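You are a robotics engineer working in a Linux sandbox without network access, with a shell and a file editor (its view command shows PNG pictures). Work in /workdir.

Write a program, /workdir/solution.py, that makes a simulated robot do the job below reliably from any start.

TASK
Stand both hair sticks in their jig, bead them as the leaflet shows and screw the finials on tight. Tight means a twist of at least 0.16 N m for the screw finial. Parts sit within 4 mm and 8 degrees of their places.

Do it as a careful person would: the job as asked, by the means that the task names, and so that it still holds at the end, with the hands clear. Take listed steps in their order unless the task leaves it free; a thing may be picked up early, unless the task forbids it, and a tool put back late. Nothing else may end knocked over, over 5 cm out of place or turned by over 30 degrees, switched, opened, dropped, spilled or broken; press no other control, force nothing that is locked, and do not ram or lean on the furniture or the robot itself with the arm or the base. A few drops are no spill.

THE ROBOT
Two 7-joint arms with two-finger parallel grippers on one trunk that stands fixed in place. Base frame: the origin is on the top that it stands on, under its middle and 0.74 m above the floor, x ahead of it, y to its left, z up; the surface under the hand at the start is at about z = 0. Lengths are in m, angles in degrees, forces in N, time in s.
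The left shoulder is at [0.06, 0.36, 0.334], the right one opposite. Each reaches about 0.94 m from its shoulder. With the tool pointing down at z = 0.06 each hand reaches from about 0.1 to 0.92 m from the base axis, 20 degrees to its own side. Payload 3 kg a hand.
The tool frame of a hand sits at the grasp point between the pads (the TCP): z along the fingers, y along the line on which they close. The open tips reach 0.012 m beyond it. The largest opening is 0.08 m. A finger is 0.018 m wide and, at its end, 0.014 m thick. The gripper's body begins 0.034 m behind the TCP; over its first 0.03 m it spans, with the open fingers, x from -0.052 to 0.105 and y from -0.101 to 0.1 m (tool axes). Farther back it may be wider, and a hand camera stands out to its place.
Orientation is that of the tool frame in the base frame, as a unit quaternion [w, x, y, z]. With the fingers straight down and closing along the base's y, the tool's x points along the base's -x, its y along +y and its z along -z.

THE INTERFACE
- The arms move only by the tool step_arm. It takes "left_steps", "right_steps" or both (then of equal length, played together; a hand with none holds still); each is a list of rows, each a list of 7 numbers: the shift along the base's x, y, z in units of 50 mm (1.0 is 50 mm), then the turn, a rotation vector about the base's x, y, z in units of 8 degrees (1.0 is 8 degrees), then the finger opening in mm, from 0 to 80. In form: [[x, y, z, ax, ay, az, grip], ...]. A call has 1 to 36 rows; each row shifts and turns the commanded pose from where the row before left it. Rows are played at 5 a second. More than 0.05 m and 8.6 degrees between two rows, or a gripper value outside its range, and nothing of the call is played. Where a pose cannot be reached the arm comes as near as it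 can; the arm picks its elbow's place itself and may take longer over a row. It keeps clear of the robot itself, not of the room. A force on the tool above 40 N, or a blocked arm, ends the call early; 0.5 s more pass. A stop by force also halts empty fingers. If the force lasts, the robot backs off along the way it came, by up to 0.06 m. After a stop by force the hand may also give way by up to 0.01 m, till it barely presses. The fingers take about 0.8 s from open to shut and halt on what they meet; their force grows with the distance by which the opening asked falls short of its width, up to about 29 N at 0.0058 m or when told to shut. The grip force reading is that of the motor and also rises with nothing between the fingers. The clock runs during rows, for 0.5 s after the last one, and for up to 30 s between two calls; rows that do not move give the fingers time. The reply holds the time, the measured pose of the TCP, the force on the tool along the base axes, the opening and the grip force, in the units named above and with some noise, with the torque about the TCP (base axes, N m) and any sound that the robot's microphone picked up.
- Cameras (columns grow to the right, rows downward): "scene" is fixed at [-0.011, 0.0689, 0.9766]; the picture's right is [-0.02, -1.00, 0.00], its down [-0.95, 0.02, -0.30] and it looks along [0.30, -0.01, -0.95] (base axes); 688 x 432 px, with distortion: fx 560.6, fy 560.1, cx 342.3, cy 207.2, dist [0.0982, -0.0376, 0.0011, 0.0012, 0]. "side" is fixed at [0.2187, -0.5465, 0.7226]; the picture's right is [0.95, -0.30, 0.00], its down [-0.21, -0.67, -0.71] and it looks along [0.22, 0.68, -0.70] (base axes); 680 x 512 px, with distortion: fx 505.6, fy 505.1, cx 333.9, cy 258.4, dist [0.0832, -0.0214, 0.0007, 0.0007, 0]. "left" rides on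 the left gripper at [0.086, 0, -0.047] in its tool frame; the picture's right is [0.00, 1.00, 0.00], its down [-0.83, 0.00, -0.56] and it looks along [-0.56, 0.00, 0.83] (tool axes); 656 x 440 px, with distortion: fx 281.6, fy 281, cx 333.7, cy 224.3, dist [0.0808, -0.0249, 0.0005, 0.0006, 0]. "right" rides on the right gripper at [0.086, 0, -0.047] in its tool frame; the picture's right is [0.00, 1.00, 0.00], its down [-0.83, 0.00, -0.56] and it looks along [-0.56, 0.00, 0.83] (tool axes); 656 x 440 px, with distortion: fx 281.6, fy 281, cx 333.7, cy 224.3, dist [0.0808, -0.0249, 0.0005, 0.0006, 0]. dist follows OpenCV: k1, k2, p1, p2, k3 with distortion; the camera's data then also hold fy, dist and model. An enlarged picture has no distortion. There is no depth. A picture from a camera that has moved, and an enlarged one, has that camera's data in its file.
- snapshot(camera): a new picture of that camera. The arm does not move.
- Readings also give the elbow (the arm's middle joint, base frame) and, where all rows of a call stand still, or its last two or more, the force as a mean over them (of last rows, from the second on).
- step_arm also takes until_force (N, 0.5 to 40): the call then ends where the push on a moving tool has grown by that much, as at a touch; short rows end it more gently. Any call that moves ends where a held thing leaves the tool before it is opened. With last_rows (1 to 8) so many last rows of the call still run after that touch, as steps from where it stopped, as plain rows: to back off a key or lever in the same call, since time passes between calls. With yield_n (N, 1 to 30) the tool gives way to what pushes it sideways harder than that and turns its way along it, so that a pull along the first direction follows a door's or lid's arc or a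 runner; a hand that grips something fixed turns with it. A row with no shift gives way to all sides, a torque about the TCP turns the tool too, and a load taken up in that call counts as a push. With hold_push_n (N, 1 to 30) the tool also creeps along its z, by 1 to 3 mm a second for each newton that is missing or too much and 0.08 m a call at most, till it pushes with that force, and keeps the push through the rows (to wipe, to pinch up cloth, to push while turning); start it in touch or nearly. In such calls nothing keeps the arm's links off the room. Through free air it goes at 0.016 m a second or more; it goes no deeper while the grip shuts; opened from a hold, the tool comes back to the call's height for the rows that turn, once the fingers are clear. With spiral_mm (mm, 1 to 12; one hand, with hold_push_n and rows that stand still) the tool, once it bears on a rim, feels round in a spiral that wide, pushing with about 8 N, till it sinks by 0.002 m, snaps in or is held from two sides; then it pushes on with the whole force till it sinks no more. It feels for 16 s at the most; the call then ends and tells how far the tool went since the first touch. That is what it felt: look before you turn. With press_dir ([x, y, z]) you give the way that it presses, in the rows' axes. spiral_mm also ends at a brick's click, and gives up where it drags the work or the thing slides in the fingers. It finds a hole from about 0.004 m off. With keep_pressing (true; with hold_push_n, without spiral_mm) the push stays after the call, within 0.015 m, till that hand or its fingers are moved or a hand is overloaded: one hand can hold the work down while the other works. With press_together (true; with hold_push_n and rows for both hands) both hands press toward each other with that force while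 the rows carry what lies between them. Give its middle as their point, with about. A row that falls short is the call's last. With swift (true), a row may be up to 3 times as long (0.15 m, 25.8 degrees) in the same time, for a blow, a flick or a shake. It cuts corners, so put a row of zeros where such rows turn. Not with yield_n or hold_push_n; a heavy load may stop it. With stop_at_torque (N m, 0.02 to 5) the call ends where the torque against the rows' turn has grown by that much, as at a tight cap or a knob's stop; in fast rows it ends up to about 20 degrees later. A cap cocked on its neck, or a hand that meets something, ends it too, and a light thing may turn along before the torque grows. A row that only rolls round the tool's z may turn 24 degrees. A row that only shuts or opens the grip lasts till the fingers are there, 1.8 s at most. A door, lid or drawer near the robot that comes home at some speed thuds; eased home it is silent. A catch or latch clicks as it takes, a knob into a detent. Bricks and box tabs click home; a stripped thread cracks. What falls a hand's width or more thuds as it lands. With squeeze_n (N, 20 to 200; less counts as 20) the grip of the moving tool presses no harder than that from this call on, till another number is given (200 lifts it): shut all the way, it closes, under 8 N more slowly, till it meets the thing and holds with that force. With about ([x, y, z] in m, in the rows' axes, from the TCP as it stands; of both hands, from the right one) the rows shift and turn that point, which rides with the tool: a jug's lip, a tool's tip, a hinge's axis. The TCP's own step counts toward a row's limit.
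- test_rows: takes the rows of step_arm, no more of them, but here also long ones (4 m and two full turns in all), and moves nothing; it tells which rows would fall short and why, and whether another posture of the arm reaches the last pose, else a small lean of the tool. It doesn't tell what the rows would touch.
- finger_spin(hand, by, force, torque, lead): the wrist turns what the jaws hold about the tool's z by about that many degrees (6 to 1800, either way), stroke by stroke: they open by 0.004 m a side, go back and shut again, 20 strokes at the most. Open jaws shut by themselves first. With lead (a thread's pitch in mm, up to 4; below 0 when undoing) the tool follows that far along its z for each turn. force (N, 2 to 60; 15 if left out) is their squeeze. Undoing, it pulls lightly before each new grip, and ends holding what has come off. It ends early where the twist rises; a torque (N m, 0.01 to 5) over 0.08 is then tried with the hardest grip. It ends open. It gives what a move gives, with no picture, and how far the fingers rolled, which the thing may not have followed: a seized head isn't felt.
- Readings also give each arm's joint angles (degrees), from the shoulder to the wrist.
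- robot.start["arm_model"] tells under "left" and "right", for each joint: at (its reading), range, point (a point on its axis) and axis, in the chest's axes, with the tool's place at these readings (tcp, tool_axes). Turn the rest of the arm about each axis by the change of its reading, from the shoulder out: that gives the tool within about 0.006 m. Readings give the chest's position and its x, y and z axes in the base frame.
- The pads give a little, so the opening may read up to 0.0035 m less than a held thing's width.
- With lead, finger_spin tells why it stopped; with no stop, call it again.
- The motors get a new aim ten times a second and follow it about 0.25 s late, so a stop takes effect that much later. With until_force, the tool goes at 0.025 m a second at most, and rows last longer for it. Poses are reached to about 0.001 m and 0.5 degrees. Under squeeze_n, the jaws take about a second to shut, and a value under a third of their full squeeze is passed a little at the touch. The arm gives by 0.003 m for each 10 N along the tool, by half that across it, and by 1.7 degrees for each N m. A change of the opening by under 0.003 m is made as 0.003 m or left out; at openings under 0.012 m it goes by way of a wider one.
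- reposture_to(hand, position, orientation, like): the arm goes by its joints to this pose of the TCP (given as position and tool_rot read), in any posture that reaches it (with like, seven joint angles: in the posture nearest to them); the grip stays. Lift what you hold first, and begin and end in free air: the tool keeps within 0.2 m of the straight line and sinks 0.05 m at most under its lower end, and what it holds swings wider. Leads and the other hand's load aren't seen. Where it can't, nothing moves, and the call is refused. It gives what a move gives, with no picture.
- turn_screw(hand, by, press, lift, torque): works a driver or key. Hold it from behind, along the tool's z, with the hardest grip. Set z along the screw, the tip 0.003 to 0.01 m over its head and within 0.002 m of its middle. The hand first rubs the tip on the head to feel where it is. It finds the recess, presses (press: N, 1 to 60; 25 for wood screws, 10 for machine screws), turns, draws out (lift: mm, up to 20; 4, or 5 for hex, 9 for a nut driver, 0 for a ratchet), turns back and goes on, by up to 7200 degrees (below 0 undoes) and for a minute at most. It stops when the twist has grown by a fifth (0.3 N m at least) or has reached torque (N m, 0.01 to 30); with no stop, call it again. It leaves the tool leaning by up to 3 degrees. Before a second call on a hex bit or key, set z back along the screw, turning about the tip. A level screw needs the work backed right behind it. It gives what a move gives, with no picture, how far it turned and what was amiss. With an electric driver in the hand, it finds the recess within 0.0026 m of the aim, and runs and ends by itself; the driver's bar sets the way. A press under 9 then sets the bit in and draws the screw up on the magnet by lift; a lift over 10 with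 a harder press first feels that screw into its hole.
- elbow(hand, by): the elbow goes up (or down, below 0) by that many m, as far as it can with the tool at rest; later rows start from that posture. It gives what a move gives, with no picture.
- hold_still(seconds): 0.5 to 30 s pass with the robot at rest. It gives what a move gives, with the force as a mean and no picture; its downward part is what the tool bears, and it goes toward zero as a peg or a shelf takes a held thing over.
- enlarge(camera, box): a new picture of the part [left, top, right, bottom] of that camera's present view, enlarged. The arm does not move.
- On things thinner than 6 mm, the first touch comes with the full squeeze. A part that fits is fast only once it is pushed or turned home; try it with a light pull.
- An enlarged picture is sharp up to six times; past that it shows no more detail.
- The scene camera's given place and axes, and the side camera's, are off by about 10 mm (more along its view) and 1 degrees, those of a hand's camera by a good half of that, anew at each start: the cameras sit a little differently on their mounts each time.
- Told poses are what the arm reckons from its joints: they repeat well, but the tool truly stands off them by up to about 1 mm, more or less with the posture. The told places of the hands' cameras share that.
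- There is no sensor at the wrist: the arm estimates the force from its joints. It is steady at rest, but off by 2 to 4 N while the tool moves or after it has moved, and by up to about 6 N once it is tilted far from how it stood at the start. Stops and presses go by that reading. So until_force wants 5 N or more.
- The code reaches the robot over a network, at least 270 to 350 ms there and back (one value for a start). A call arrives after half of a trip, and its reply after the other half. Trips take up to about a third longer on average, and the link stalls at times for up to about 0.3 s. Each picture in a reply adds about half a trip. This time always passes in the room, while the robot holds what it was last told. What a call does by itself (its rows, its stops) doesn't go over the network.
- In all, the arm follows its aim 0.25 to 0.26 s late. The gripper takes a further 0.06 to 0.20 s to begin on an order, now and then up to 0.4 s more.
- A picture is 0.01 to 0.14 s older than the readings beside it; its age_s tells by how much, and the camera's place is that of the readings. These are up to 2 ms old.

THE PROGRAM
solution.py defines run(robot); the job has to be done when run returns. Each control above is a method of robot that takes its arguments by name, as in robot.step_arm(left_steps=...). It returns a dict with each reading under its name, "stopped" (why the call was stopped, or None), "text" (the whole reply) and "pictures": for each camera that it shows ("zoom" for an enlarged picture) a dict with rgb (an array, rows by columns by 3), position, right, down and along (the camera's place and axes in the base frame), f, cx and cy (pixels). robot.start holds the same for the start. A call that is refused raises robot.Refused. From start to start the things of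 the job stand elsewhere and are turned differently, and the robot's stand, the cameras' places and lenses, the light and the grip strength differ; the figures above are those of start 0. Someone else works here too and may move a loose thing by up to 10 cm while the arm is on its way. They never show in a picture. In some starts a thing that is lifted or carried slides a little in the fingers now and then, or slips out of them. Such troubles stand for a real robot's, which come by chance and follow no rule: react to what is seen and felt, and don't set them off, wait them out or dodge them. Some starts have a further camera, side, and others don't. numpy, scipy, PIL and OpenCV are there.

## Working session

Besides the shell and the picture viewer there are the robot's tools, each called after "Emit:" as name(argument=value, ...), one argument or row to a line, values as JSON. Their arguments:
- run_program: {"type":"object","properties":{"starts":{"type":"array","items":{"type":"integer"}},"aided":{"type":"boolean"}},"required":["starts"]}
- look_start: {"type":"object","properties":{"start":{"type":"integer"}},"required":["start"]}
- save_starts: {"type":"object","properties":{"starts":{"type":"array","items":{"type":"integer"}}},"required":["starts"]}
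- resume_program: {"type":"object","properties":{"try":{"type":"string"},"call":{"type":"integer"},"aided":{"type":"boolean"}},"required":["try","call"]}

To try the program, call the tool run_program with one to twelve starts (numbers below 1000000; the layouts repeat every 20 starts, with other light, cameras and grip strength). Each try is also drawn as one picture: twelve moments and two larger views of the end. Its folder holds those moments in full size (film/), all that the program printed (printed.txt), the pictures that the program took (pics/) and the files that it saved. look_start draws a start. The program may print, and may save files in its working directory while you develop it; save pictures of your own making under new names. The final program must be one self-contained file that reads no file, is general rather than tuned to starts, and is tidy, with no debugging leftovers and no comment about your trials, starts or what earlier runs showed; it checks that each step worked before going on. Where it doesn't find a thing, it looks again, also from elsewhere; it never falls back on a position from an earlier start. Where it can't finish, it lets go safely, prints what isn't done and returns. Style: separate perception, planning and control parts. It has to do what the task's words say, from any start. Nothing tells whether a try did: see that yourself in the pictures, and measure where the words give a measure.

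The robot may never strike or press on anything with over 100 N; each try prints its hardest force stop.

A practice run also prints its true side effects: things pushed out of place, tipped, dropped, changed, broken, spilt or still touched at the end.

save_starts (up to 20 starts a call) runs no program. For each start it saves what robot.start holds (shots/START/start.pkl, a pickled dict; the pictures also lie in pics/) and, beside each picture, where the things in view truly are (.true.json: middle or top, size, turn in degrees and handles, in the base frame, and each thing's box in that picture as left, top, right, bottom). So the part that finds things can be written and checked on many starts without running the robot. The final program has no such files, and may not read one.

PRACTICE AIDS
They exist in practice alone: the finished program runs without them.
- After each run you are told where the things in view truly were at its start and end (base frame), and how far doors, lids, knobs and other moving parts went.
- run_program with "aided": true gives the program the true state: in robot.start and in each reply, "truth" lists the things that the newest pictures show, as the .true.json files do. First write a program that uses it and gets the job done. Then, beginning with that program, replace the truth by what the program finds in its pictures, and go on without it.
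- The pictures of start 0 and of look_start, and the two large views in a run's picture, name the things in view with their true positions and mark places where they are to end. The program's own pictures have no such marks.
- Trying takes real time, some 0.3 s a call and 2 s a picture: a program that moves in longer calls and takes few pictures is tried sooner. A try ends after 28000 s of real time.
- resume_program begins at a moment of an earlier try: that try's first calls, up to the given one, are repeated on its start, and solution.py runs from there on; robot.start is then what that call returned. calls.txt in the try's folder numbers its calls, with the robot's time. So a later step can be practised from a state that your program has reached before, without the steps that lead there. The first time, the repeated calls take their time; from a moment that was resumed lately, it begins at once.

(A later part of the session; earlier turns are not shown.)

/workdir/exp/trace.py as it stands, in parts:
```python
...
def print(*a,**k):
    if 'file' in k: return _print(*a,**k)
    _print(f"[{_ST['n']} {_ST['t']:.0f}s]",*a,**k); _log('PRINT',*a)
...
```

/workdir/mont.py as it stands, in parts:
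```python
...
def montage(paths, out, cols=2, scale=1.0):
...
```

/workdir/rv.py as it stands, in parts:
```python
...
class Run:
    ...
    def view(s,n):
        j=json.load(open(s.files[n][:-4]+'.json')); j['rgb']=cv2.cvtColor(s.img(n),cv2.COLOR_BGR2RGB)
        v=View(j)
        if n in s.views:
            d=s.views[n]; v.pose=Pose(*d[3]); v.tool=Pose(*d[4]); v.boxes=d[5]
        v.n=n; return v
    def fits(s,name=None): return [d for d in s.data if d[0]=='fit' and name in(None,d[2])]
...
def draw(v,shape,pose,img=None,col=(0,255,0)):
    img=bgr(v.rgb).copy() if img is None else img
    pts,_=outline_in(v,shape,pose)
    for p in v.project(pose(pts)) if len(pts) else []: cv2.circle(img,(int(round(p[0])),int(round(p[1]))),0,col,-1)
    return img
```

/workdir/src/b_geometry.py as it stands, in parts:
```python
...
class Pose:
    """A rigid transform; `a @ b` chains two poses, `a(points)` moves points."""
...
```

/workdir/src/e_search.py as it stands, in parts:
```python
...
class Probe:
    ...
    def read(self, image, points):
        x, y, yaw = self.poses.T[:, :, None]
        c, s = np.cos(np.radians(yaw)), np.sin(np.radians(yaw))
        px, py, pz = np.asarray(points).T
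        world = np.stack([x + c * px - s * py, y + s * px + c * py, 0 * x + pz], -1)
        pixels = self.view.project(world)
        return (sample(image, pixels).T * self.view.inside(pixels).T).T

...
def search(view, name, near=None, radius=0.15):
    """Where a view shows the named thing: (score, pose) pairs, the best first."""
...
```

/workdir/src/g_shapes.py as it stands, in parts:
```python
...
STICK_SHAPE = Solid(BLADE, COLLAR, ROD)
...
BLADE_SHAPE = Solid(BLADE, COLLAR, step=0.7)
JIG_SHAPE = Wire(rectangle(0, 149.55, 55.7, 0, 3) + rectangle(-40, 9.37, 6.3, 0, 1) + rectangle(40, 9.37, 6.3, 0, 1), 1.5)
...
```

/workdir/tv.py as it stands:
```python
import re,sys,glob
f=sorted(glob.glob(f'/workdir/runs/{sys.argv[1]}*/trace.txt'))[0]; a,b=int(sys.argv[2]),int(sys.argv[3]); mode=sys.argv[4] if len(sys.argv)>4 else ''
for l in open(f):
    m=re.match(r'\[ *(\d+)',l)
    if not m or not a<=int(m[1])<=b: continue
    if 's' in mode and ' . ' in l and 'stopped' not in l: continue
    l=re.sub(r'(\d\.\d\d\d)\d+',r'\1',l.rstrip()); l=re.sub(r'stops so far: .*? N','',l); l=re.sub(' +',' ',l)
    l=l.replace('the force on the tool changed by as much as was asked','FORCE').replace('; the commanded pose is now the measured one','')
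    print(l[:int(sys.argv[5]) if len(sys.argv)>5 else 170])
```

View /workdir/tmp/m.png

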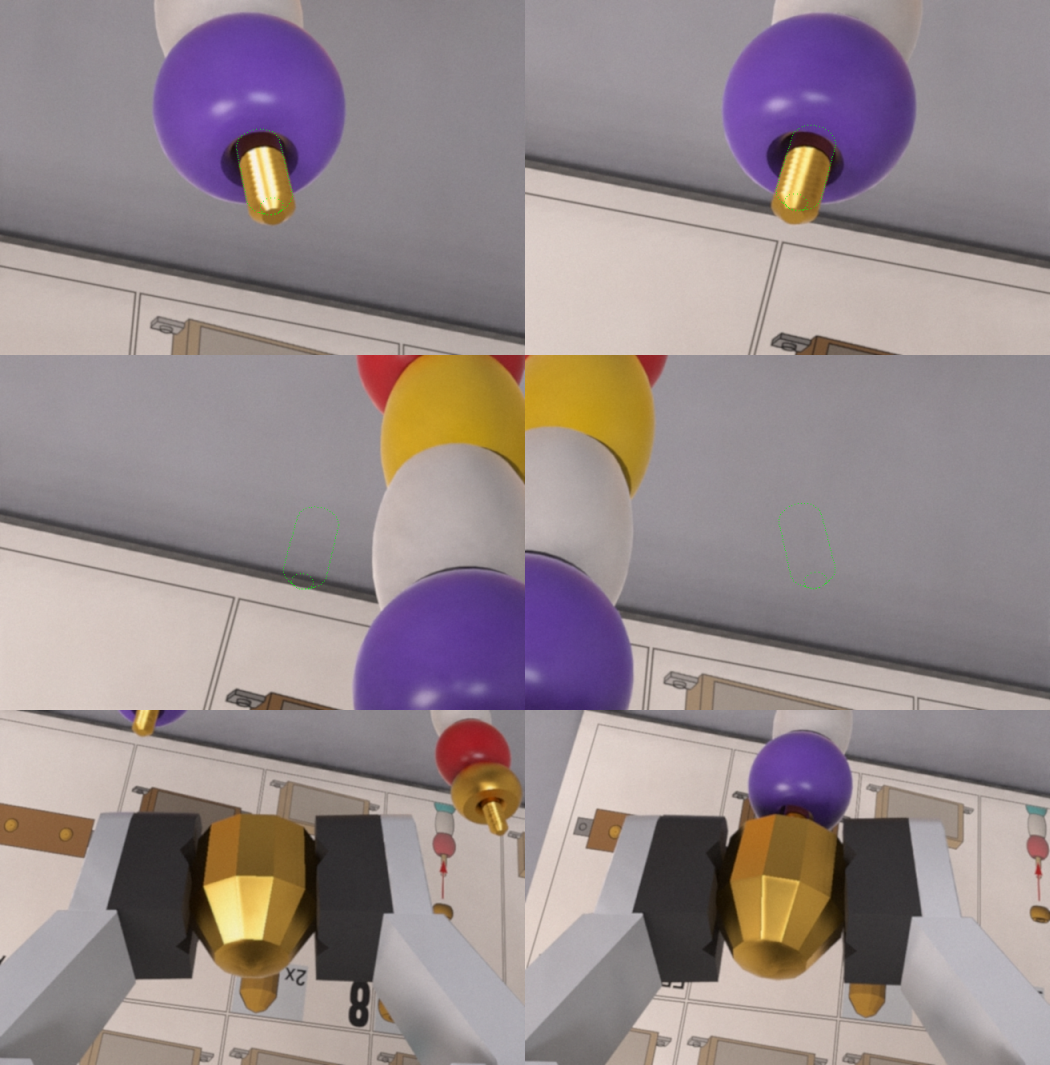

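```bash
cd /workdir && cat > tmp/fin.py <<'E'
import re,glob,sys
for f in sorted(glob.glob('/workdir/runs/02[067]*/trace.txt')):
    L=open(f).read().split('\n')
    for i,l in enumerate(L):
        if 'find_held_part gold finial' in l:
            tip=[x for x in L[i-3:i] if 'find_rod_tip' in x]
            if not tip: continue
            t=[float(v) for v in re.search(r'p \((.*?)\)',tip[0])[1].split()]; sup=float(re.search(r'sup (\S+)',tip[0])[1])
            if sup<0.4: continue
            try:
                a=[float(v) for v in re.search(r'\((.*?)\)',L[i+1])[1].split()]; b=[float(v) for v in re.search(r'\((.*?)\)',L[i+2])[1].split()]
            except Exception: continue
            held=re.search(r'p \((.*?)\) z (\[.*?\])',l)
            depth=a[2]-3-b[2]
            print(f[14:26],'sup',sup,'tipz',t[2],'depth %.1f'%depth,'foot %.1f'%(t[2]-depth),'held',held[1],re.search(r'F (\[.*?\])',L[i+2])[1],'STOP' if 'stopped' in L[i+2] else '', 'retry' if 'set_on_rod' in L[i+3] else '')
E
python3 tmp/fin.py
```

```text
020_start42/ sup 0.7 tipz 195.0 depth 3.1 foot 191.9 held -0.0 -0.0 11.0 [-2.1, -0.9, 0.2] STOP 
020_start42/ sup 0.61 tipz 193.9 depth 1.9 foot 192.0 held 0.4 -0.0 10.9 [-2.3, -1.1, -0.6] STOP 
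020_start44/ sup 0.81 tipz 194.7 depth 2.5 foot 192.2 held -2.0 0.0 10.8 [0.7, -1.5, -0.5] STOP 
020_start44/ sup 0.68 tipz 195.7 depth 3.2 foot 192.5 held 0.8 0.1 10.7 [0.3, -0.7, -0.1] STOP 
020_start56/ sup 0.77 tipz 194.2 depth 2.8 foot 191.4 held -1.0 0.0 11.6 [0.8, -0.4, -0.7] STOP 
020_start56/ sup 0.48 tipz 195.4 depth 1.2 foot 194.2 held 0.3 0.0 10.4 [1.9, -0.8, -0.5] STOP retry
020_start56/ sup 0.88 tipz 194.7 depth 3.6 foot 191.1 held 0.3 0.0 10.3 [1.4, -1.0, -0.1] STOP 
026_start61/ sup 0.84 tipz 195.2 depth 3.1 foot 192.1 held 0.6 -0.0 11.3 [0.8, 1.1, 0.9] STOP 
026_start61/ sup 0.82 tipz 195.3 depth 3.4 foot 191.9 held 2.3 -0.1 10.6 [-1.8, -3.3, 0.4] STOP 
026_start62/ sup 0.89 tipz 195.7 depth 3.7 foot 192.0 held 0.9 0.0 10.0 [0.8, 0.0, 2.1] STOP 
026_start62/ sup 0.88 tipz 195.2 depth 3.2 foot 192.0 held 1.5 0.0 10.1 [-1.1, -0.6, 1.7] STOP 
026_start64/ sup 0.72 tipz 194.8 depth 3.7 foot 191.1 held 2.0 -0.1 9.7 [-0.1, 0.6, 0.2] STOP 
026_start64/ sup 0.55 tipz 193.3 depth 1.4 foot 191.9 held -1.6 0.2 9.7 [-1.4, -1.7, 1.5] STOP 
026_start65/ sup 0.89 tipz 194.9 depth 2.5 foot 192.4 held -0.3 0.0 11.9 [-2.0, -0.3, -0.5] STOP 
026_start65/ sup 0.66 tipz 194.2 depth 2.3 foot 191.9 held -0.4 0.0 11.9 [-0.8, 0.9, 0.0] STOP 
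026_start66/ sup 0.6 tipz 194.5 depth 1.2 foot 193.3 held -3.9 -0.1 8.9 [-0.5, 1.7, 2.2] STOP retry
026_start66/ sup 0.75 tipz 193.9 depth 3.0 foot 190.9 held 4.2 -0.1 10.4 [-2.9, -0.2, 3.8] STOP 
026_start66/ sup 0.65 tipz 194.0 depth 3.2 foot 190.8 held 6.0 -0.0 12.4 [-0.4, 1.8, 2.6] STOP 
026_start70/ sup 0.82 tipz 195.1 depth 3.3 foot 191.8 held 0.4 0.1 10.2 [0.1, -1.7, 2.0] STOP 
026_start70/ sup 0.67 tipz 195.1 depth 3.0 foot 192.1 held 0.2 0.1 10.9 [0.4, -0.2, 1.6] STOP 
026_start73/ sup 0.81 tipz 195.6 depth 3.6 foot 192.0 held 0.9 0.0 10.8 [0.4, -1.9, 1.1] STOP 
026_start73/ sup 0.84 tipz 195.8 depth 3.6 foot 192.2 held 0.1 0.2 10.4 [-0.3, -0.4, 1.3] STOP 
026_start76/ sup 0.78 tipz 195.8 depth 3.2 foot 192.6 held 0.1 0.0 11.0 [-0.1, 1.2, 2.1] STOP 
026_start76/ sup 0.64 tipz 194.3 depth 2.1 foot 192.2 held -0.4 0.0 11.7 [1.6, 2.0, 2.9] STOP 
026_start77/ sup 0.85 tipz 195.2 depth 3.1 foot 192.1 held 0.8 -0.1 10.1 [0.8, 0.9, -1.4] STOP 
026_start77/ sup 0.65 tipz 194.8 depth 3.0 foot 191.8 held 0.3 -0.0 11.3 [-0.7, 1.5, 0.3] STOP 
027_start80/ sup 0.7 tipz 194.1 depth 2.7 foot 191.4 held 0.5 0.0 9.7 [1.2, 0.1, 1.0] STOP 
027_start80/ sup 0.58 tipz 192.2 depth 1.0 foot 191.2 held 0.1 0.0 10.1 [1.8, 1.6, 1.9] STOP retry
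027_start80/ sup 0.84 tipz 195.0 depth 2.9 foot 192.1 held 1.3 -0.0 12.1 [0.3, 1.3, -1.0] STOP 
027_start83/ sup 0.73 tipz 195.3 depth 3.1 foot 192.2 held 0.3 0.0 10.8 [-0.8, 0.1, 0.8] STOP 
027_start83/ sup 0.55 tipz 192.8 depth 0.7 foot 192.1 held -3.0 0.0 11.1 [0.6, -0.6, 1.6] STOP retry
027_start86/ sup 0.9 tipz 195.2 depth 2.5 foot 192.7 held -3.9 -0.0 13.0 [0.1, -0.2, 2.9] STOP 
027_start86/ sup 0.83 tipz 194.9 depth 2.9 foot 192.0 held 3.7 0.0 10.1 [-0.9, -0.2, 4.8] STOP 
027_start87/ sup 0.6 tipz 193.6 depth 1.2 foot 192.4 held -0.2 -0.1 10.5 [0.4, 0.0, 0.7] STOP retry
027_start88/ sup 0.53 tipz 193.5 depth 1.5 foot 192.0 held 0.9 0.0 10.5 [0.9, -0.6, 1.0] STOP retry
027_start91/ sup 0.67 tipz 193.8 depth 1.6 foot 192.2 held -0.2 -0.0 11.0 [-0.1, -0.5, 1.7] STOP retry
027_start92/ sup 0.74 tipz 193.9 depth 2.2 foot 191.7 held 2.6 0.2 11.0 [0.4, -1.2, 2.3] STOP 
027_start92/ sup 0.59 tipz 193.2 depth 1.5 foot 191.7 held -2.5 -0.0 13.5 [0.1, -1.1, 1.1] STOP 
027_start94/ sup 0.7 tipz 195.6 depth 4.2 foot 191.4 held -0.0 0.0 11.2 [-0.4, 0.7, 2.5] STOP 
027_start94/ sup 0.57 tipz 194.0 depth 1.9 foot 192.1 held -0.3 0.1 11.7 [-0.3, 1.6, 1.9] STOP 
027_start95/ sup 0.59 tipz 193.7 depth 2.1 foot 191.6 held 0.6 -0.1 10.5 [-0.1, 2.2, -1.4] STOP 
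027_start95/ sup 0.62 tipz 192.7 depth 1.7 foot 191.0 held -2.9 -0.1 12.4 [-2.7, -0.3, -0.1] STOP retry
027_start98/ sup 0.7 tipz 195.3 depth 3.3 foot 192.0 held 0.8 0.1 10.2 [-0.5, -2.1, 0.9] STOP 
027_start98/ sup 0.81 tipz 195.6 depth 3.9 foot 191.7 held -1.1 0.1 10.6 [1.2, -1.3, 0.0] STOP 
027_start99/ sup 0.72 tipz 194.2 depth 2.3 foot 191.9 held -1.2 -0.0 10.5 [0.7, 0.5, 0.1] STOP 
027_start99/ sup 0.71 tipz 195.0 depth 2.9 foot 192.1 held -0.2 0.0 10.7 [1.0, 2.6, 1.0] STOP 
```

```bash
cd /workdir && python3 tv.py 027_start89 0 42 s 200 | cut -c1-260; python3 tv.py 027_start87 24 44 s 220
```

```text
[ 0 0.0] ===== look at the bench
[ 11 12.5] settle_mount sup 0.99 p (0.1 0.0 -0.0) z [-0.004 -0. 1. ] yaw 0.0 0.0s
[ 20 22.3] settle_mount sup 1.00 p (-0.1 0.0 0.1) z [-0.012 0.003 1. ] yaw -0.2 0.0s
[ 24 22.3] to_look way right cost 0.19 n 2 p (265.4 36.7 205.7) z [-0.12 -0.21 -0.97] j [ 62. 1. 0. 135. 1. 58. 2.] 0.7s
[ 30 35.6] find_jig [28, 30] sup 0.68 p (235.1 39.5 66.1) z [ 0. -0. 1.] yaw 90.0 0.3s
[ 30 35.6] to_look way right cost 0.09 n 2 p (287.3 43.8 198.6) z [-0.49 -0.28 -0.83] j [ 52. 14. 4. 119. 13. 78. 19.] 0.6s
[ 35 42.4] find_jig [33, 35] sup 0.67 p (235.4 39.5 65.8) z [ 0. -0. 1.] yaw 90.0 0.3s
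[ 35 42.4] to_look way right cost 0.07 n 2 p (277.6 57.8 204.2) z [-0.2 -0.36 -0.91] j [ 54. 10. 8. 123. -0. 71. 3.] 0.7s
[ 40 49.4] find_jig [38, 40] sup 0.68 p (235.1 39.6 65.7) z [ 0. -0. 1.] yaw 90.0 0.3s
[ 40 49.4] PRINT Trouble at 'look at the bench': cannot make out the jig
[ 24 22.2] to_look way right cost 0.19 n 2 p (330.4 -51.3 205.7) z [-0.12 -0.21 -0.97] j [ 48. -5. 1. 143. -3. 56. -8.] 0.7s
[ 30 34.6] find_jig [28, 30] sup 0.89 p (286.0 -19.6 65.3) z [-0. -0. 1.] yaw 89.6 0.3s
[ 30 34.6] ===== stand the right stick
[ 30 34.6] to_look way right cost 0.10 n 2 p (286.0 160.8 214.9) z [-0.21 -0.12 -0.97] j [ 54. 18. 11. 112. 5. 63. 32.] 0.7s
[ 33 39.0] search rest [33] 0.977; (282.0 225.0 0.0) yaw -59.0 0.1s
[ 33 39.0] search stick [33] 0.880; (312.0 229.1 0.0) yaw -60.0; 0.865; (267.0 201.1 0.0) yaw -59.0 0.5s
[ 38 42.9] find_lying_stick [34, 37] sup 0.74 p (261.8 304.1 22.2) z [ 0.572 -0.805 -0.158] yaw 35.3 1.6s
[ 38 42.9] find_lying_stick [35, 38] sup 0.79 p (219.0 277.5 25.3) z [ 0.548 -0.813 -0.197] yaw -57.6 1.8s
[ 38 42.9] to_take_for_standing None 0.1s
[ 42 53.0] find_stick_again [42] sup 0.44 p (259.4 300.9 24.7) z [ 0.573 -0.804 -0.159] yaw 35.4 0.1s
[ 42 53.0] PRINT Trouble at 'stand the right stick': the stick is no longer where it lay
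[ 44 57.9] to_look way left cost 0.24 n 2 p (380.3 -62.3 242.0) z [-0.31 0.18 -0.93] j [ 49. 14. 2. 112. 7. 74. -163.] 0.6s
```

```bash
cd /workdir && python3 - <<'E'
exec(open('rv.py').read())
r=Run('027_start89')
ims=[]
for f in r.fits('find_jig')[:1]:
    for n in f[3]:
        v=r.view(n); ims.append(draw(v,JIG_SHAPE,Pose(*f[6])))
r=Run('027_start87')
for f in r.fits('find_lying_stick')[:2]:
    for n in f[3]:
        v=r.view(n); ims.append(draw(v,STICK_SHAPE,Pose(*f[6])))
montage(ims,'/workdir/tmp/m.png',2,1.0)
E
```

```text
(no output)
```

View /workdir/tmp/m.png

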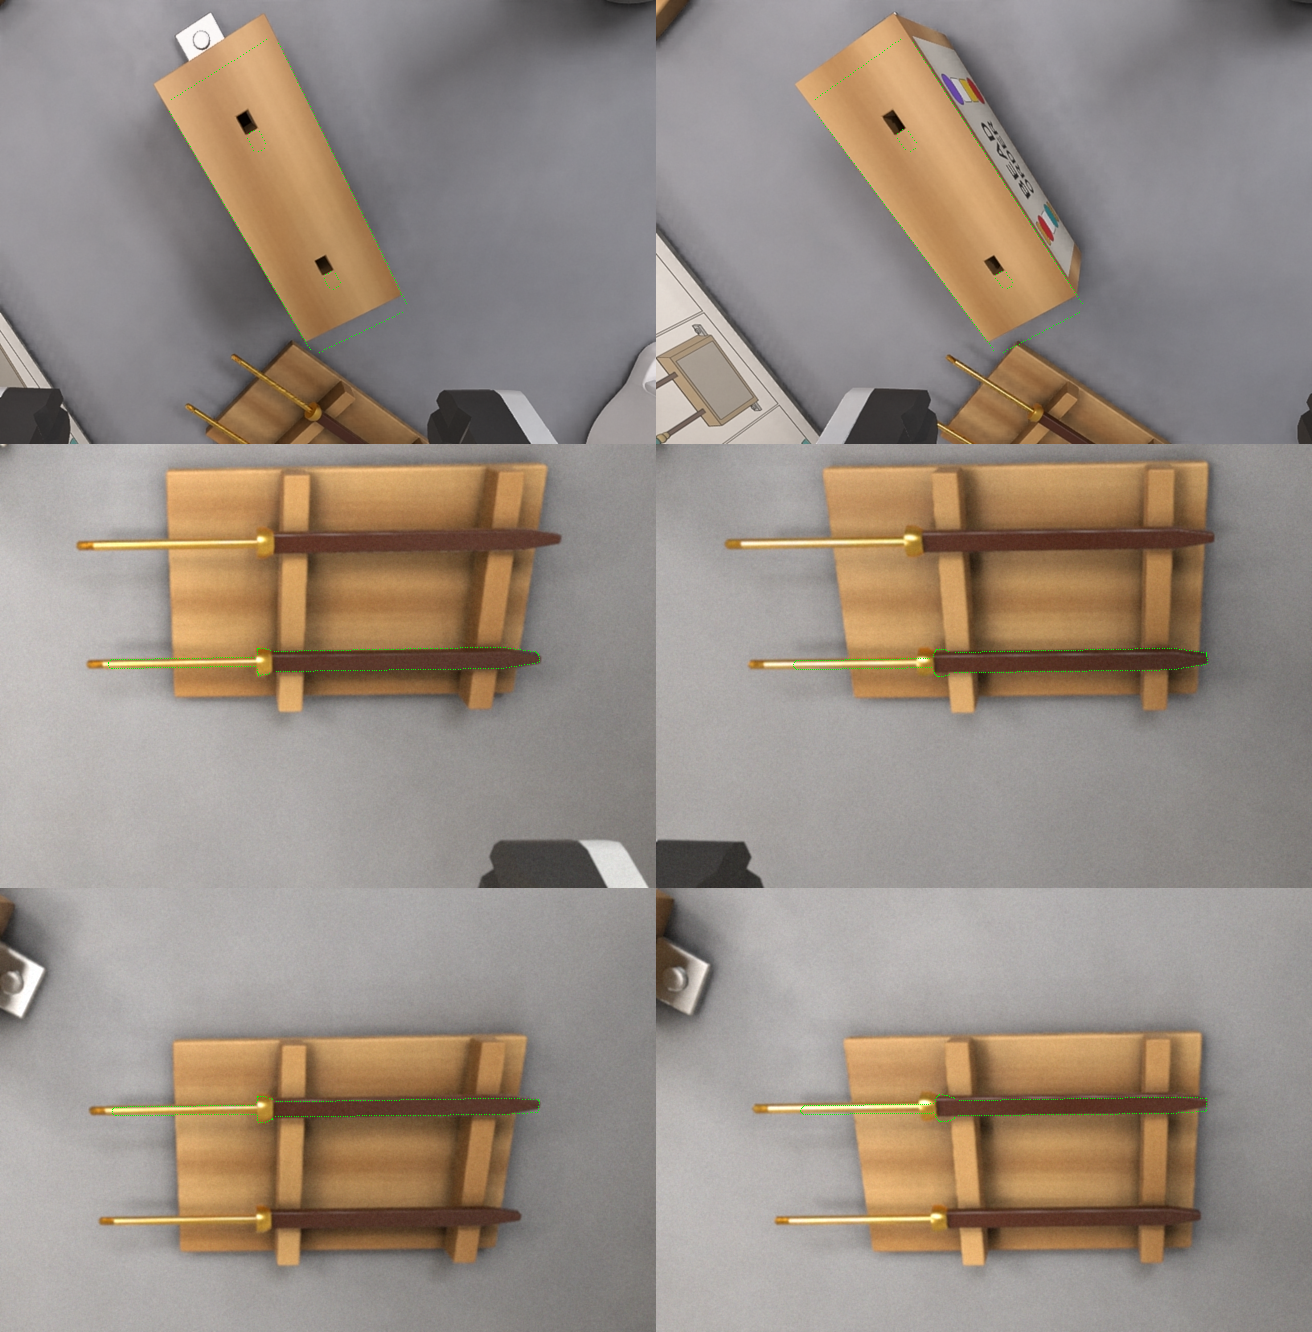

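```bash
cd /workdir && cat src/e_search.py; python3 - <<'E'
exec(open('rv.py').read())
r=Run('027_start89')
for f in r.fits('find_jig')[:4]: print(f[5][0][0], Pose(*f[5][0]).yaw, f[6][0])
E
```

```text
# ======================================================================================
# Perception: searching a picture for the larger things
# ======================================================================================

def area_points(length, width, z, step=14 * MM):
    xs = np.linspace(-length / 2, length / 2, int(length / step) + 1)
    ys = np.linspace(-width / 2, width / 2, int(width / step) + 1)
    return np.array([(x, y, z) for x in xs for y in ys])


def border_points(length, width, z, step=14 * MM):
    points = area_points(length, width, z, step)
    return points[(abs(points[:, 0]) > length / 2 - 1e-6) | (abs(points[:, 1]) > width / 2 - 1e-6)]


class Probe:
    """Reads a view's colour cues at the points of a thing, for many flat poses at once."""

    def __init__(self, view, poses):
        self.view = view
        self.poses = poses

    def read(self, image, points):
        x, y, yaw = self.poses.T[:, :, None]
        c, s = np.cos(np.radians(yaw)), np.sin(np.radians(yaw))
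        px, py, pz = np.asarray(points).T
        world = np.stack([x + c * px - s * py, y + s * px + c * py, 0 * x + pz], -1)
        pixels = self.view.project(world)
        return (sample(image, pixels).T * self.view.inside(pixels).T).T

    def warm(self, points):
        return self.read(self.view.warm, points)

    def darker(self, points, *neighbours):
        """0 to 1 for each point: how much darker it is than all its neighbours."""
        around = np.min([self.read(self.view.light, beside) for beside in neighbours], 0)
        here = self.read(self.view.light, points)
        return np.clip((around - here) / 0.4, 0, 1) * (here > 0)

    def streak(self, points, beside):
        """0 to 1 for each point: how unlike it is to what lies on its two sides, which are alike."""
        here, left, right = (self.read(self.view.logs, points + side * beside) for side in (0, -1, 1))
        unlike = np.minimum(np.linalg.norm(here - left, axis=-1), np.linalg.norm(here - right, axis=-1))
        tints = (left - right)[..., 0] - (left - right)[..., 2]
        return np.clip(unlike / 0.45, 0, 1) * np.clip(1.5 - abs(tints) / 0.25, 0, 1) * (here[..., 0] > 0)

    def plate(self, length, width, height):
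        """-1 to 1: wood inside the outline of a block and none round it."""
        inner = np.concatenate([area_points(length - 8 * MM, width - 8 * MM, height),
                                border_points(length - 8 * MM, width - 8 * MM, height)])
        outer = border_points(length + 12 * MM, width + 12 * MM, 0.0)
        round_it = np.minimum(self.warm(outer), self.warm(outer + UP * height))
        return self.warm(inner).mean(-1) - round_it.mean(-1)


def jig_score(probe):
    slots = np.array([(side * SLOT_PITCH / 2, 0, JIG_HEIGHT) for side in (-1, 1)])
    dark = probe.darker(slots, *(slots + 11 * MM * way for way in (EX, -EX, EY, -EY)))
    return 0.7 * probe.plate(JIG_LENGTH, JIG_WIDTH, JIG_HEIGHT) + 0.3 * dark.mean(-1)


def board_score(probe):
    beads = np.sort(probe.read(probe.view.unlike_wood, PEGS + 7 * MM * UP), -1)[:, -3:]
    return 0.85 * probe.plate(BOARD_WIDTH, BOARD_LENGTH, BOARD_HEIGHT) + 0.15 * beads.mean(-1)


def rest_score(probe):
    blades = np.array([(x, y, 26) for x in range(-66, 30, 12) for y in (-25, 25)]) * MM
    dark = probe.darker(blades, blades + 12 * MM * EY, blades - 12 * MM * EY)
    return 0.7 * probe.plate(REST_LENGTH, REST_WIDTH, REST_HEIGHT) + 0.3 * dark.mean(-1)


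def stick_score(probe):
    """The pose is that of the stick's middle, with x toward the rod."""
    def line(first, last):
        return np.array([(x, 0, 15) for x in range(first, last + 1, 8)]) * MM

    blade, rod, beside = line(-84, 12), line(28, 84), 9 * MM * EY
    gold = probe.streak(rod, beside / 2) * probe.warm(rod)
    beyond = probe.streak(np.r_[line(-110, -102), line(102, 110)], beside)
    return 0.5 * probe.streak(blade, beside).mean(-1) + 0.3 * gold.mean(-1) + 0.2 * (1 - beyond.mean(-1))


def on_leaflet(marks):
    """Points of the leaflet's frame from places on its sheet (mm right of the middle, mm up)."""
    across, up = np.array(marks, float).T * MM
    lean = np.radians(LEAFLET_LEAN)
    return np.stack([across, up * np.sin(lean), 6 * MM + up * np.cos(lean)], -1)


def leaflet_score(probe):
    drawings = on_leaflet([(140, 65), (157, 65), (175, 65), (-133, 128), (-56, 125), (24, 125), (-83, 34)])
    blank = on_leaflet([(157, 35), (157, 95), (80, 15), (80, 120), (-55, 70), (-110, 70), (0, 70)])
    foot = [(x, 0) for x in range(-190, 191, 38)]
    edge = probe.darker(on_leaflet(np.add(foot, (0, -9))), on_leaflet(np.add(foot, (0, 12))))
    return 0.7 * (probe.warm(drawings).mean(-1) - probe.warm(blank).mean(-1)) + 0.3 * edge.mean(-1)


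@dataclass
class Search:
    """How to search for a thing: `anchor` is a point of it that shows in the view's `cue`."""
    score: object
    anchor: np.ndarray
    yaws: range
    least: float
    cue: str = "warm"
    step: float = 10 * MM


SURE = 0.87
SEARCHES = {"jig": Search(jig_score, UP * JIG_HEIGHT, range(0, 180, 12), 0.8),
            "board": Search(board_score, UP * BOARD_HEIGHT, range(0, 180, 12), 0.8),
            "rest": Search(rest_score, UP * REST_HEIGHT, range(0, 180, 12), 0.8),
            "stick": Search(stick_score, np.array([0, 0, 15 * MM]), range(0, 180, 4), 0.74, "thin", 3 * MM),
            "leaflet": Search(leaflet_score, on_leaflet([(157, 65)])[0], range(-126, -53, 2), 0.72)}


def search(view, name, near=None, radius=0.15):
    """Where a view shows the named thing: (score, pose) pairs, the best first."""
    how = SEARCHES[name]
    score = how.score
    spots = area_points(0.9, 2.0, how.anchor[2], how.step) + (0.3, 0.1, 0)
    pixels = view.project(spots)
    spots = spots[view.inside(pixels) & (sample(getattr(view, how.cue), pixels) > 0.5)]
    poses = np.concatenate([np.c_[(spots - turn(UP, yaw) @ how.anchor)[:, :2], np.full(len(spots), yaw)]
                            for yaw in how.yaws])
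    if near is not None:
        poses = poses[np.linalg.norm(poses[:, :2] - near[:2], axis=1) < radius]
    if not len(poses):
        return []
    scores = np.concatenate([score(Probe(view, part)) for part in np.array_split(poses, len(poses) // 4000 + 1)])
    steps = np.array(list(itertools.product(range(-2, 3), repeat=3)), float)
    found = []
    for _ in range(5):
        seed = poses[np.argmax(scores)]
        scores[np.linalg.norm(poses[:, :2] - seed[:2], axis=1) < 0.03] = -1
        best = np.array([seed, seed + (0, 0, 180)])
        for size in (4.0, 2.0, 1.0):
            tried = (best[:, None] + steps * (size * MM, size * MM, size)).reshape(-1, 3)
            values = score(Probe(view, tried))
            best = tried[np.argsort(-values)[:4]]
        pose = Pose.flat(*best[0])
        if values.max() > how.least and all(pose.gap(other)[0] > 0.02 for _, other in found):
            found.append((float(values.max()), pose))
    return sorted(found, key=lambda pair: -pair[0])
[0.224 0.065 0.066] 89.99999999999999 [0.2351 0.0395 0.0661]
[0.224 0.065 0.066] 89.99999999999999 [0.2354 0.0395 0.0658]
[0.224 0.065 0.066] 89.99999999999999 [0.2351 0.0396 0.0657]
[0.224 0.065 0.066] 89.99999999999999 [0.2349 0.0396 0.066 ]
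```

```bash
cd /workdir && python3 tv.py 027_start95 70 170 s 190 | grep -v "to_look\|search" | head -60
```

```text
[ 71 108.8] find_standing_stick [69, 71] sup 0.67 p (235.7 -63.6 7.5) z [-0.006 0.03 1. ] yaw 91.5 0.1s
[ 71 108.8] ===== stand the left stick
[ 71 108.8] to_take_for_standing way right cost 1.53 n 2 p (366.3 11.5 116.9) z [-0.2 0.47 -0.86] j [ -4. 18. 51. 144. 49. 20. 65.]; (299.9 163.9 26.9) yaw -66.2; StickGrasp(along=0.165, lea
[ 78 124.6] find_stick_again [78] sup 0.46 p (301.5 162.9 25.0) z [ 0.393 -0.919 -0.009] yaw -66.1 0.1s
[ 83 134.1] to_stand right way right cost 0.66 n 4 p (234.1 23.0 257.2) z [ 0. -0.87 -0.5 ] j [ 23. 35. 59. 105. -29. 120. -174.] 2.2s
[ 86 145.8] to_watch way left cost 2.77 n 2 p (417.9 169.6 204.5) z [-0.64 -0.77 -0.01] j [ -1. 25. 2. 127. 54. 106. 23.] 2.3s
[ 95 157.7] find_hanging_stick [91, 94, 92, 95] sup 0.77 p (233.2 19.9 91.5) z [0.009 0.01 1. ] yaw 90.4 0.9s
[ 95 157.7] find_slot [91, 94, 92, 95] sup 0.96 p (233.9 21.3 66.4) z [ 0. -0. 1.] yaw 89.9 0.1s
[ 99 166.1] . r step insert_stick/lower_stick (233.5 22.6 223.4) g3.0 F [0.7, 1.2, 0.2] Mz -0.05 gf 30.8 stopped in row 3 (right hand): FORCE; the commanded pose now lies on the row's line, 
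[100 167.5] . r step insert_stick/lower_stick (233.2 23.6 222.3) g3.0 F [1.3, 1.4, 0.8] Mz 0.06 gf 29.9 stopped in row 3 (right hand): FORCE; the commanded pose now lies on the row's line, a
[106 172.4] find_hanging_stick [102, 105, 103, 106] sup 0.93 p (233.5 20.6 86.6) z [-0. -0.003 1. ] yaw 128.7 0.9s
[106 172.4] find_slot [102, 105, 103, 106] sup 0.96 p (233.7 21.0 66.0) z [ 0. -0. 1.] yaw 89.9 0.1s
[109 180.0] . r step insert_stick/lower_stick (234.0 20.7 232.6) g3.0 F [-0.1, 2.0, 1.9] Mz 0.21 gf 30.4 stopped in row 5 (right hand): FORCE; the commanded pose now lies on the row's line, 
[115 184.6] find_hanging_stick [111, 114, 112, 115] sup 0.78 p (234.8 20.1 86.3) z [-0. 0.013 1. ] yaw 90.1 0.9s
[115 184.6] find_slot [111, 114, 112, 115] sup 0.91 p (233.9 21.2 66.3) z [ 0. -0. 1.] yaw 89.9 0.1s
[118 191.1] . r step insert_stick/lower_stick (234.8 22.2 232.4) g3.0 F [0.7, 2.0, 0.6] Mz 0.34 gf 30.3 stopped in row 5 (right hand): FORCE; the commanded pose now lies on the row's line, a
[124 195.8] find_hanging_stick [120, 123, 121, 124] sup 0.70 p (233.2 21.9 86.2) z [ 0.006 -0.006 1. ] yaw 90.1 0.8s
[124 195.8] find_slot [120, 123, 121, 124] sup 0.93 p (233.8 21.1 66.1) z [ 0. -0. 1.] yaw 89.9 0.1s
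[127 202.3] . r step insert_stick/lower_stick (234.1 21.0 232.7) g3.0 F [-0.3, 1.3, 0.5] Mz 0.36 gf 30.1 stopped in row 5 (right hand): FORCE; the commanded pose now lies on the row's line, 
[133 207.0] find_hanging_stick [129, 132, 130, 133] sup 0.75 p (232.7 19.9 85.1) z [-0.004 -0.004 1. ] yaw 90.0 0.9s
[133 207.0] find_slot [129, 132, 130, 133] sup 0.93 p (233.6 21.2 65.9) z [ 0. -0. 1.] yaw 89.9 0.1s
[136 213.4] . r step insert_stick/lower_stick (235.8 22.2 232.2) g3.0 F [0.3, 1.6, -1.2] Mz 0.11 gf 30.1 stopped in row 5 (right hand): FORCE; the commanded pose now lies on the row's line, 
[142 218.0] find_hanging_stick [138, 141, 139, 142] sup 0.80 p (234.7 20.9 85.9) z [-0.001 -0.001 1. ] yaw 90.3 0.8s
[142 218.0] find_slot [138, 141, 139, 142] sup 0.91 p (233.6 20.9 65.7) z [ 0. -0. 1.] yaw 89.9 0.1s
[145 224.3] . r step insert_stick/lower_stick (234.2 22.7 232.5) g3.0 F [-0.6, 0.5, 0.8] Mz 0.51 gf 30.2 stopped in row 5 (right hand): FORCE; the commanded pose now lies on the row's line, 
[151 229.0] find_hanging_stick [147, 150, 148, 151] sup 0.76 p (230.9 19.9 85.7) z [0.001 0.002 1. ] yaw 90.0 0.9s
[151 229.0] find_slot [147, 150, 148, 151] sup 0.92 p (233.5 20.6 65.7) z [0. 0. 1.] yaw 89.9 0.1s
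[154 235.4] . r step insert_stick/lower_stick (237.1 23.6 232.4) g3.0 F [-0.8, 0.8, 1.4] Mz 0.46 gf 29.8 stopped in row 5 (right hand): FORCE; the commanded pose now lies on the row's line, 
[160 240.0] find_hanging_stick [156, 159, 157, 160] sup 0.73 p (235.1 20.4 85.8) z [0.004 0.006 1. ] yaw 90.0 0.8s
[160 240.0] find_slot [156, 159, 157, 160] sup 0.90 p (233.4 20.8 65.7) z [ 0. -0. 1.] yaw 89.9 0.1s
[163 246.4] . r step insert_stick/lower_stick (234.8 20.2 232.2) g3.0 F [1.3, 0.7, 2.5] Mz 0.23 gf 30.5 stopped in row 5 (right hand): FORCE; the commanded pose now lies on the row's line, a
[164 248.3] PRINT Trouble at 'stand the left stick': the stick does not go into its slot
[165 249.7] to_lay right way right cost 0.40 n 2 p (340.0 300.6 105.0) z [ 0.51 -0.06 -0.86] j [ 73. 45. -1. 89. -42. 48. -72.] 0.5s
```

```bash
cd /workdir && python3 tv.py 027_start95 30 82 s 190 | grep -v "to_look" | head -30; python3 - <<'E'
exec(open('rv.py').read())
r=Run('027_start95')
ims=[]
for f in r.fits('find_hanging_stick')[2:4]:
    for n in f[3][2:]:
        v=r.view(n); ims.append(draw(v,BLADE_SHAPE,Pose(*f[6])))
f=r.fits('find_stick_again')[1]; v=r.view(f[3][0]); ims.append(draw(v,STICK_SHAPE,Pose(*f[6])))
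f=r.fits('find_hanging_stick')[2]; print(f[1]); ims.append(draw(r.view(f[3][0]),BLADE_SHAPE,Pose(*f[6])))
montage(ims,'/workdir/tmp/m.png',2,0.9)
E
```

```text
[ 32 38.5] find_jig [30, 32] sup 0.92 p (234.3 -19.4 65.9) z [ 0. -0. 1.] yaw 90.2 0.3s
[ 32 38.5] ===== stand the right stick
[ 35 42.4] search rest [35] 0.997; (354.0 105.0 0.0) yaw -66.0 0.1s
[ 35 42.4] search stick [35] 0.935; (386.0 103.0 0.0) yaw -67.0; 0.887; (338.0 80.0 0.0) yaw -66.0; 0.757; (557.0 9.9 0.0) yaw -12.0 0.6s
[ 42 47.2] find_lying_stick [36, 40] sup 0.79 p (345.4 183.7 24.8) z [ 0.402 -0.916 -0.005] yaw 23.7 1.7s
[ 42 47.2] find_lying_stick [37, 41] sup 0.77 p (299.9 163.9 26.9) z [ 0.399 -0.917 -0.013] yaw -66.2 1.7s
[ 42 47.2] find_lying_stick [38, 42] sup 0.36 p (652.4 -10.4 19.2) z [-0.959 0.225 0.174] yaw -103.2 1.6s
[ 42 47.2] to_take_for_standing way left cost 1.47 n 2 p (400.4 58.4 120.9) z [-0.11 0.24 -0.96] j [ 46. 12. -2. 136. -8. 46. -17.]; (345.4 183.7 24.8) yaw 23.7; StickGrasp(along=0.135, lean
[ 46 65.1] find_stick_again [46] sup 0.81 p (345.2 182.9 24.5) z [ 0.401 -0.916 -0.002] yaw 23.7 0.0s
[ 51 74.6] to_stand left way left cost 0.29 n 4 p (241.4 -59.0 227.6) z [-0.97 -0.01 -0.26] j [ 44. 24. 3. 115. 46. 104. -150.] 1.7s
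[ 54 82.7] to_watch way right cost 1.90 n 2 p (271.6 -293.0 204.5) z [-0.34 0.94 -0.01] j [-21. 6. -6. 159. 45. 101. 11.] 1.4s
[ 62 91.3] find_hanging_stick [58, 61, 59, 62] sup 0.88 p (234.7 -59.8 88.6) z [0.004 0.002 1. ] yaw -76.2 0.8s
[ 62 91.3] find_slot [58, 61, 59, 62] sup 0.97 p (234.8 -61.2 63.4) z [ 0. -0. 1.] yaw 90.0 0.1s
[ 66 102.2] . l step insert_stick/lower_stick (240.7 -62.3 148.2) g3.0 F [0.1, 1.0, 0.2] Mz 0.24 gf 30.3 stopped in row 15 (left hand): FORCE; the commanded pose now lies on the row's line, 
[ 71 108.8] find_standing_stick [69, 71] sup 0.67 p (235.7 -63.6 7.5) z [-0.006 0.03 1. ] yaw 91.5 0.1s
[ 71 108.8] ===== stand the left stick
[ 71 108.8] to_take_for_standing way right cost 1.53 n 2 p (366.3 11.5 116.9) z [-0.2 0.47 -0.86] j [ -4. 18. 51. 144. 49. 20. 65.]; (299.9 163.9 26.9) yaw -66.2; StickGrasp(along=0.165, lea
[ 78 124.6] find_stick_again [78] sup 0.46 p (301.5 162.9 25.0) z [ 0.393 -0.919 -0.009] yaw -66.1 0.1s
106
```

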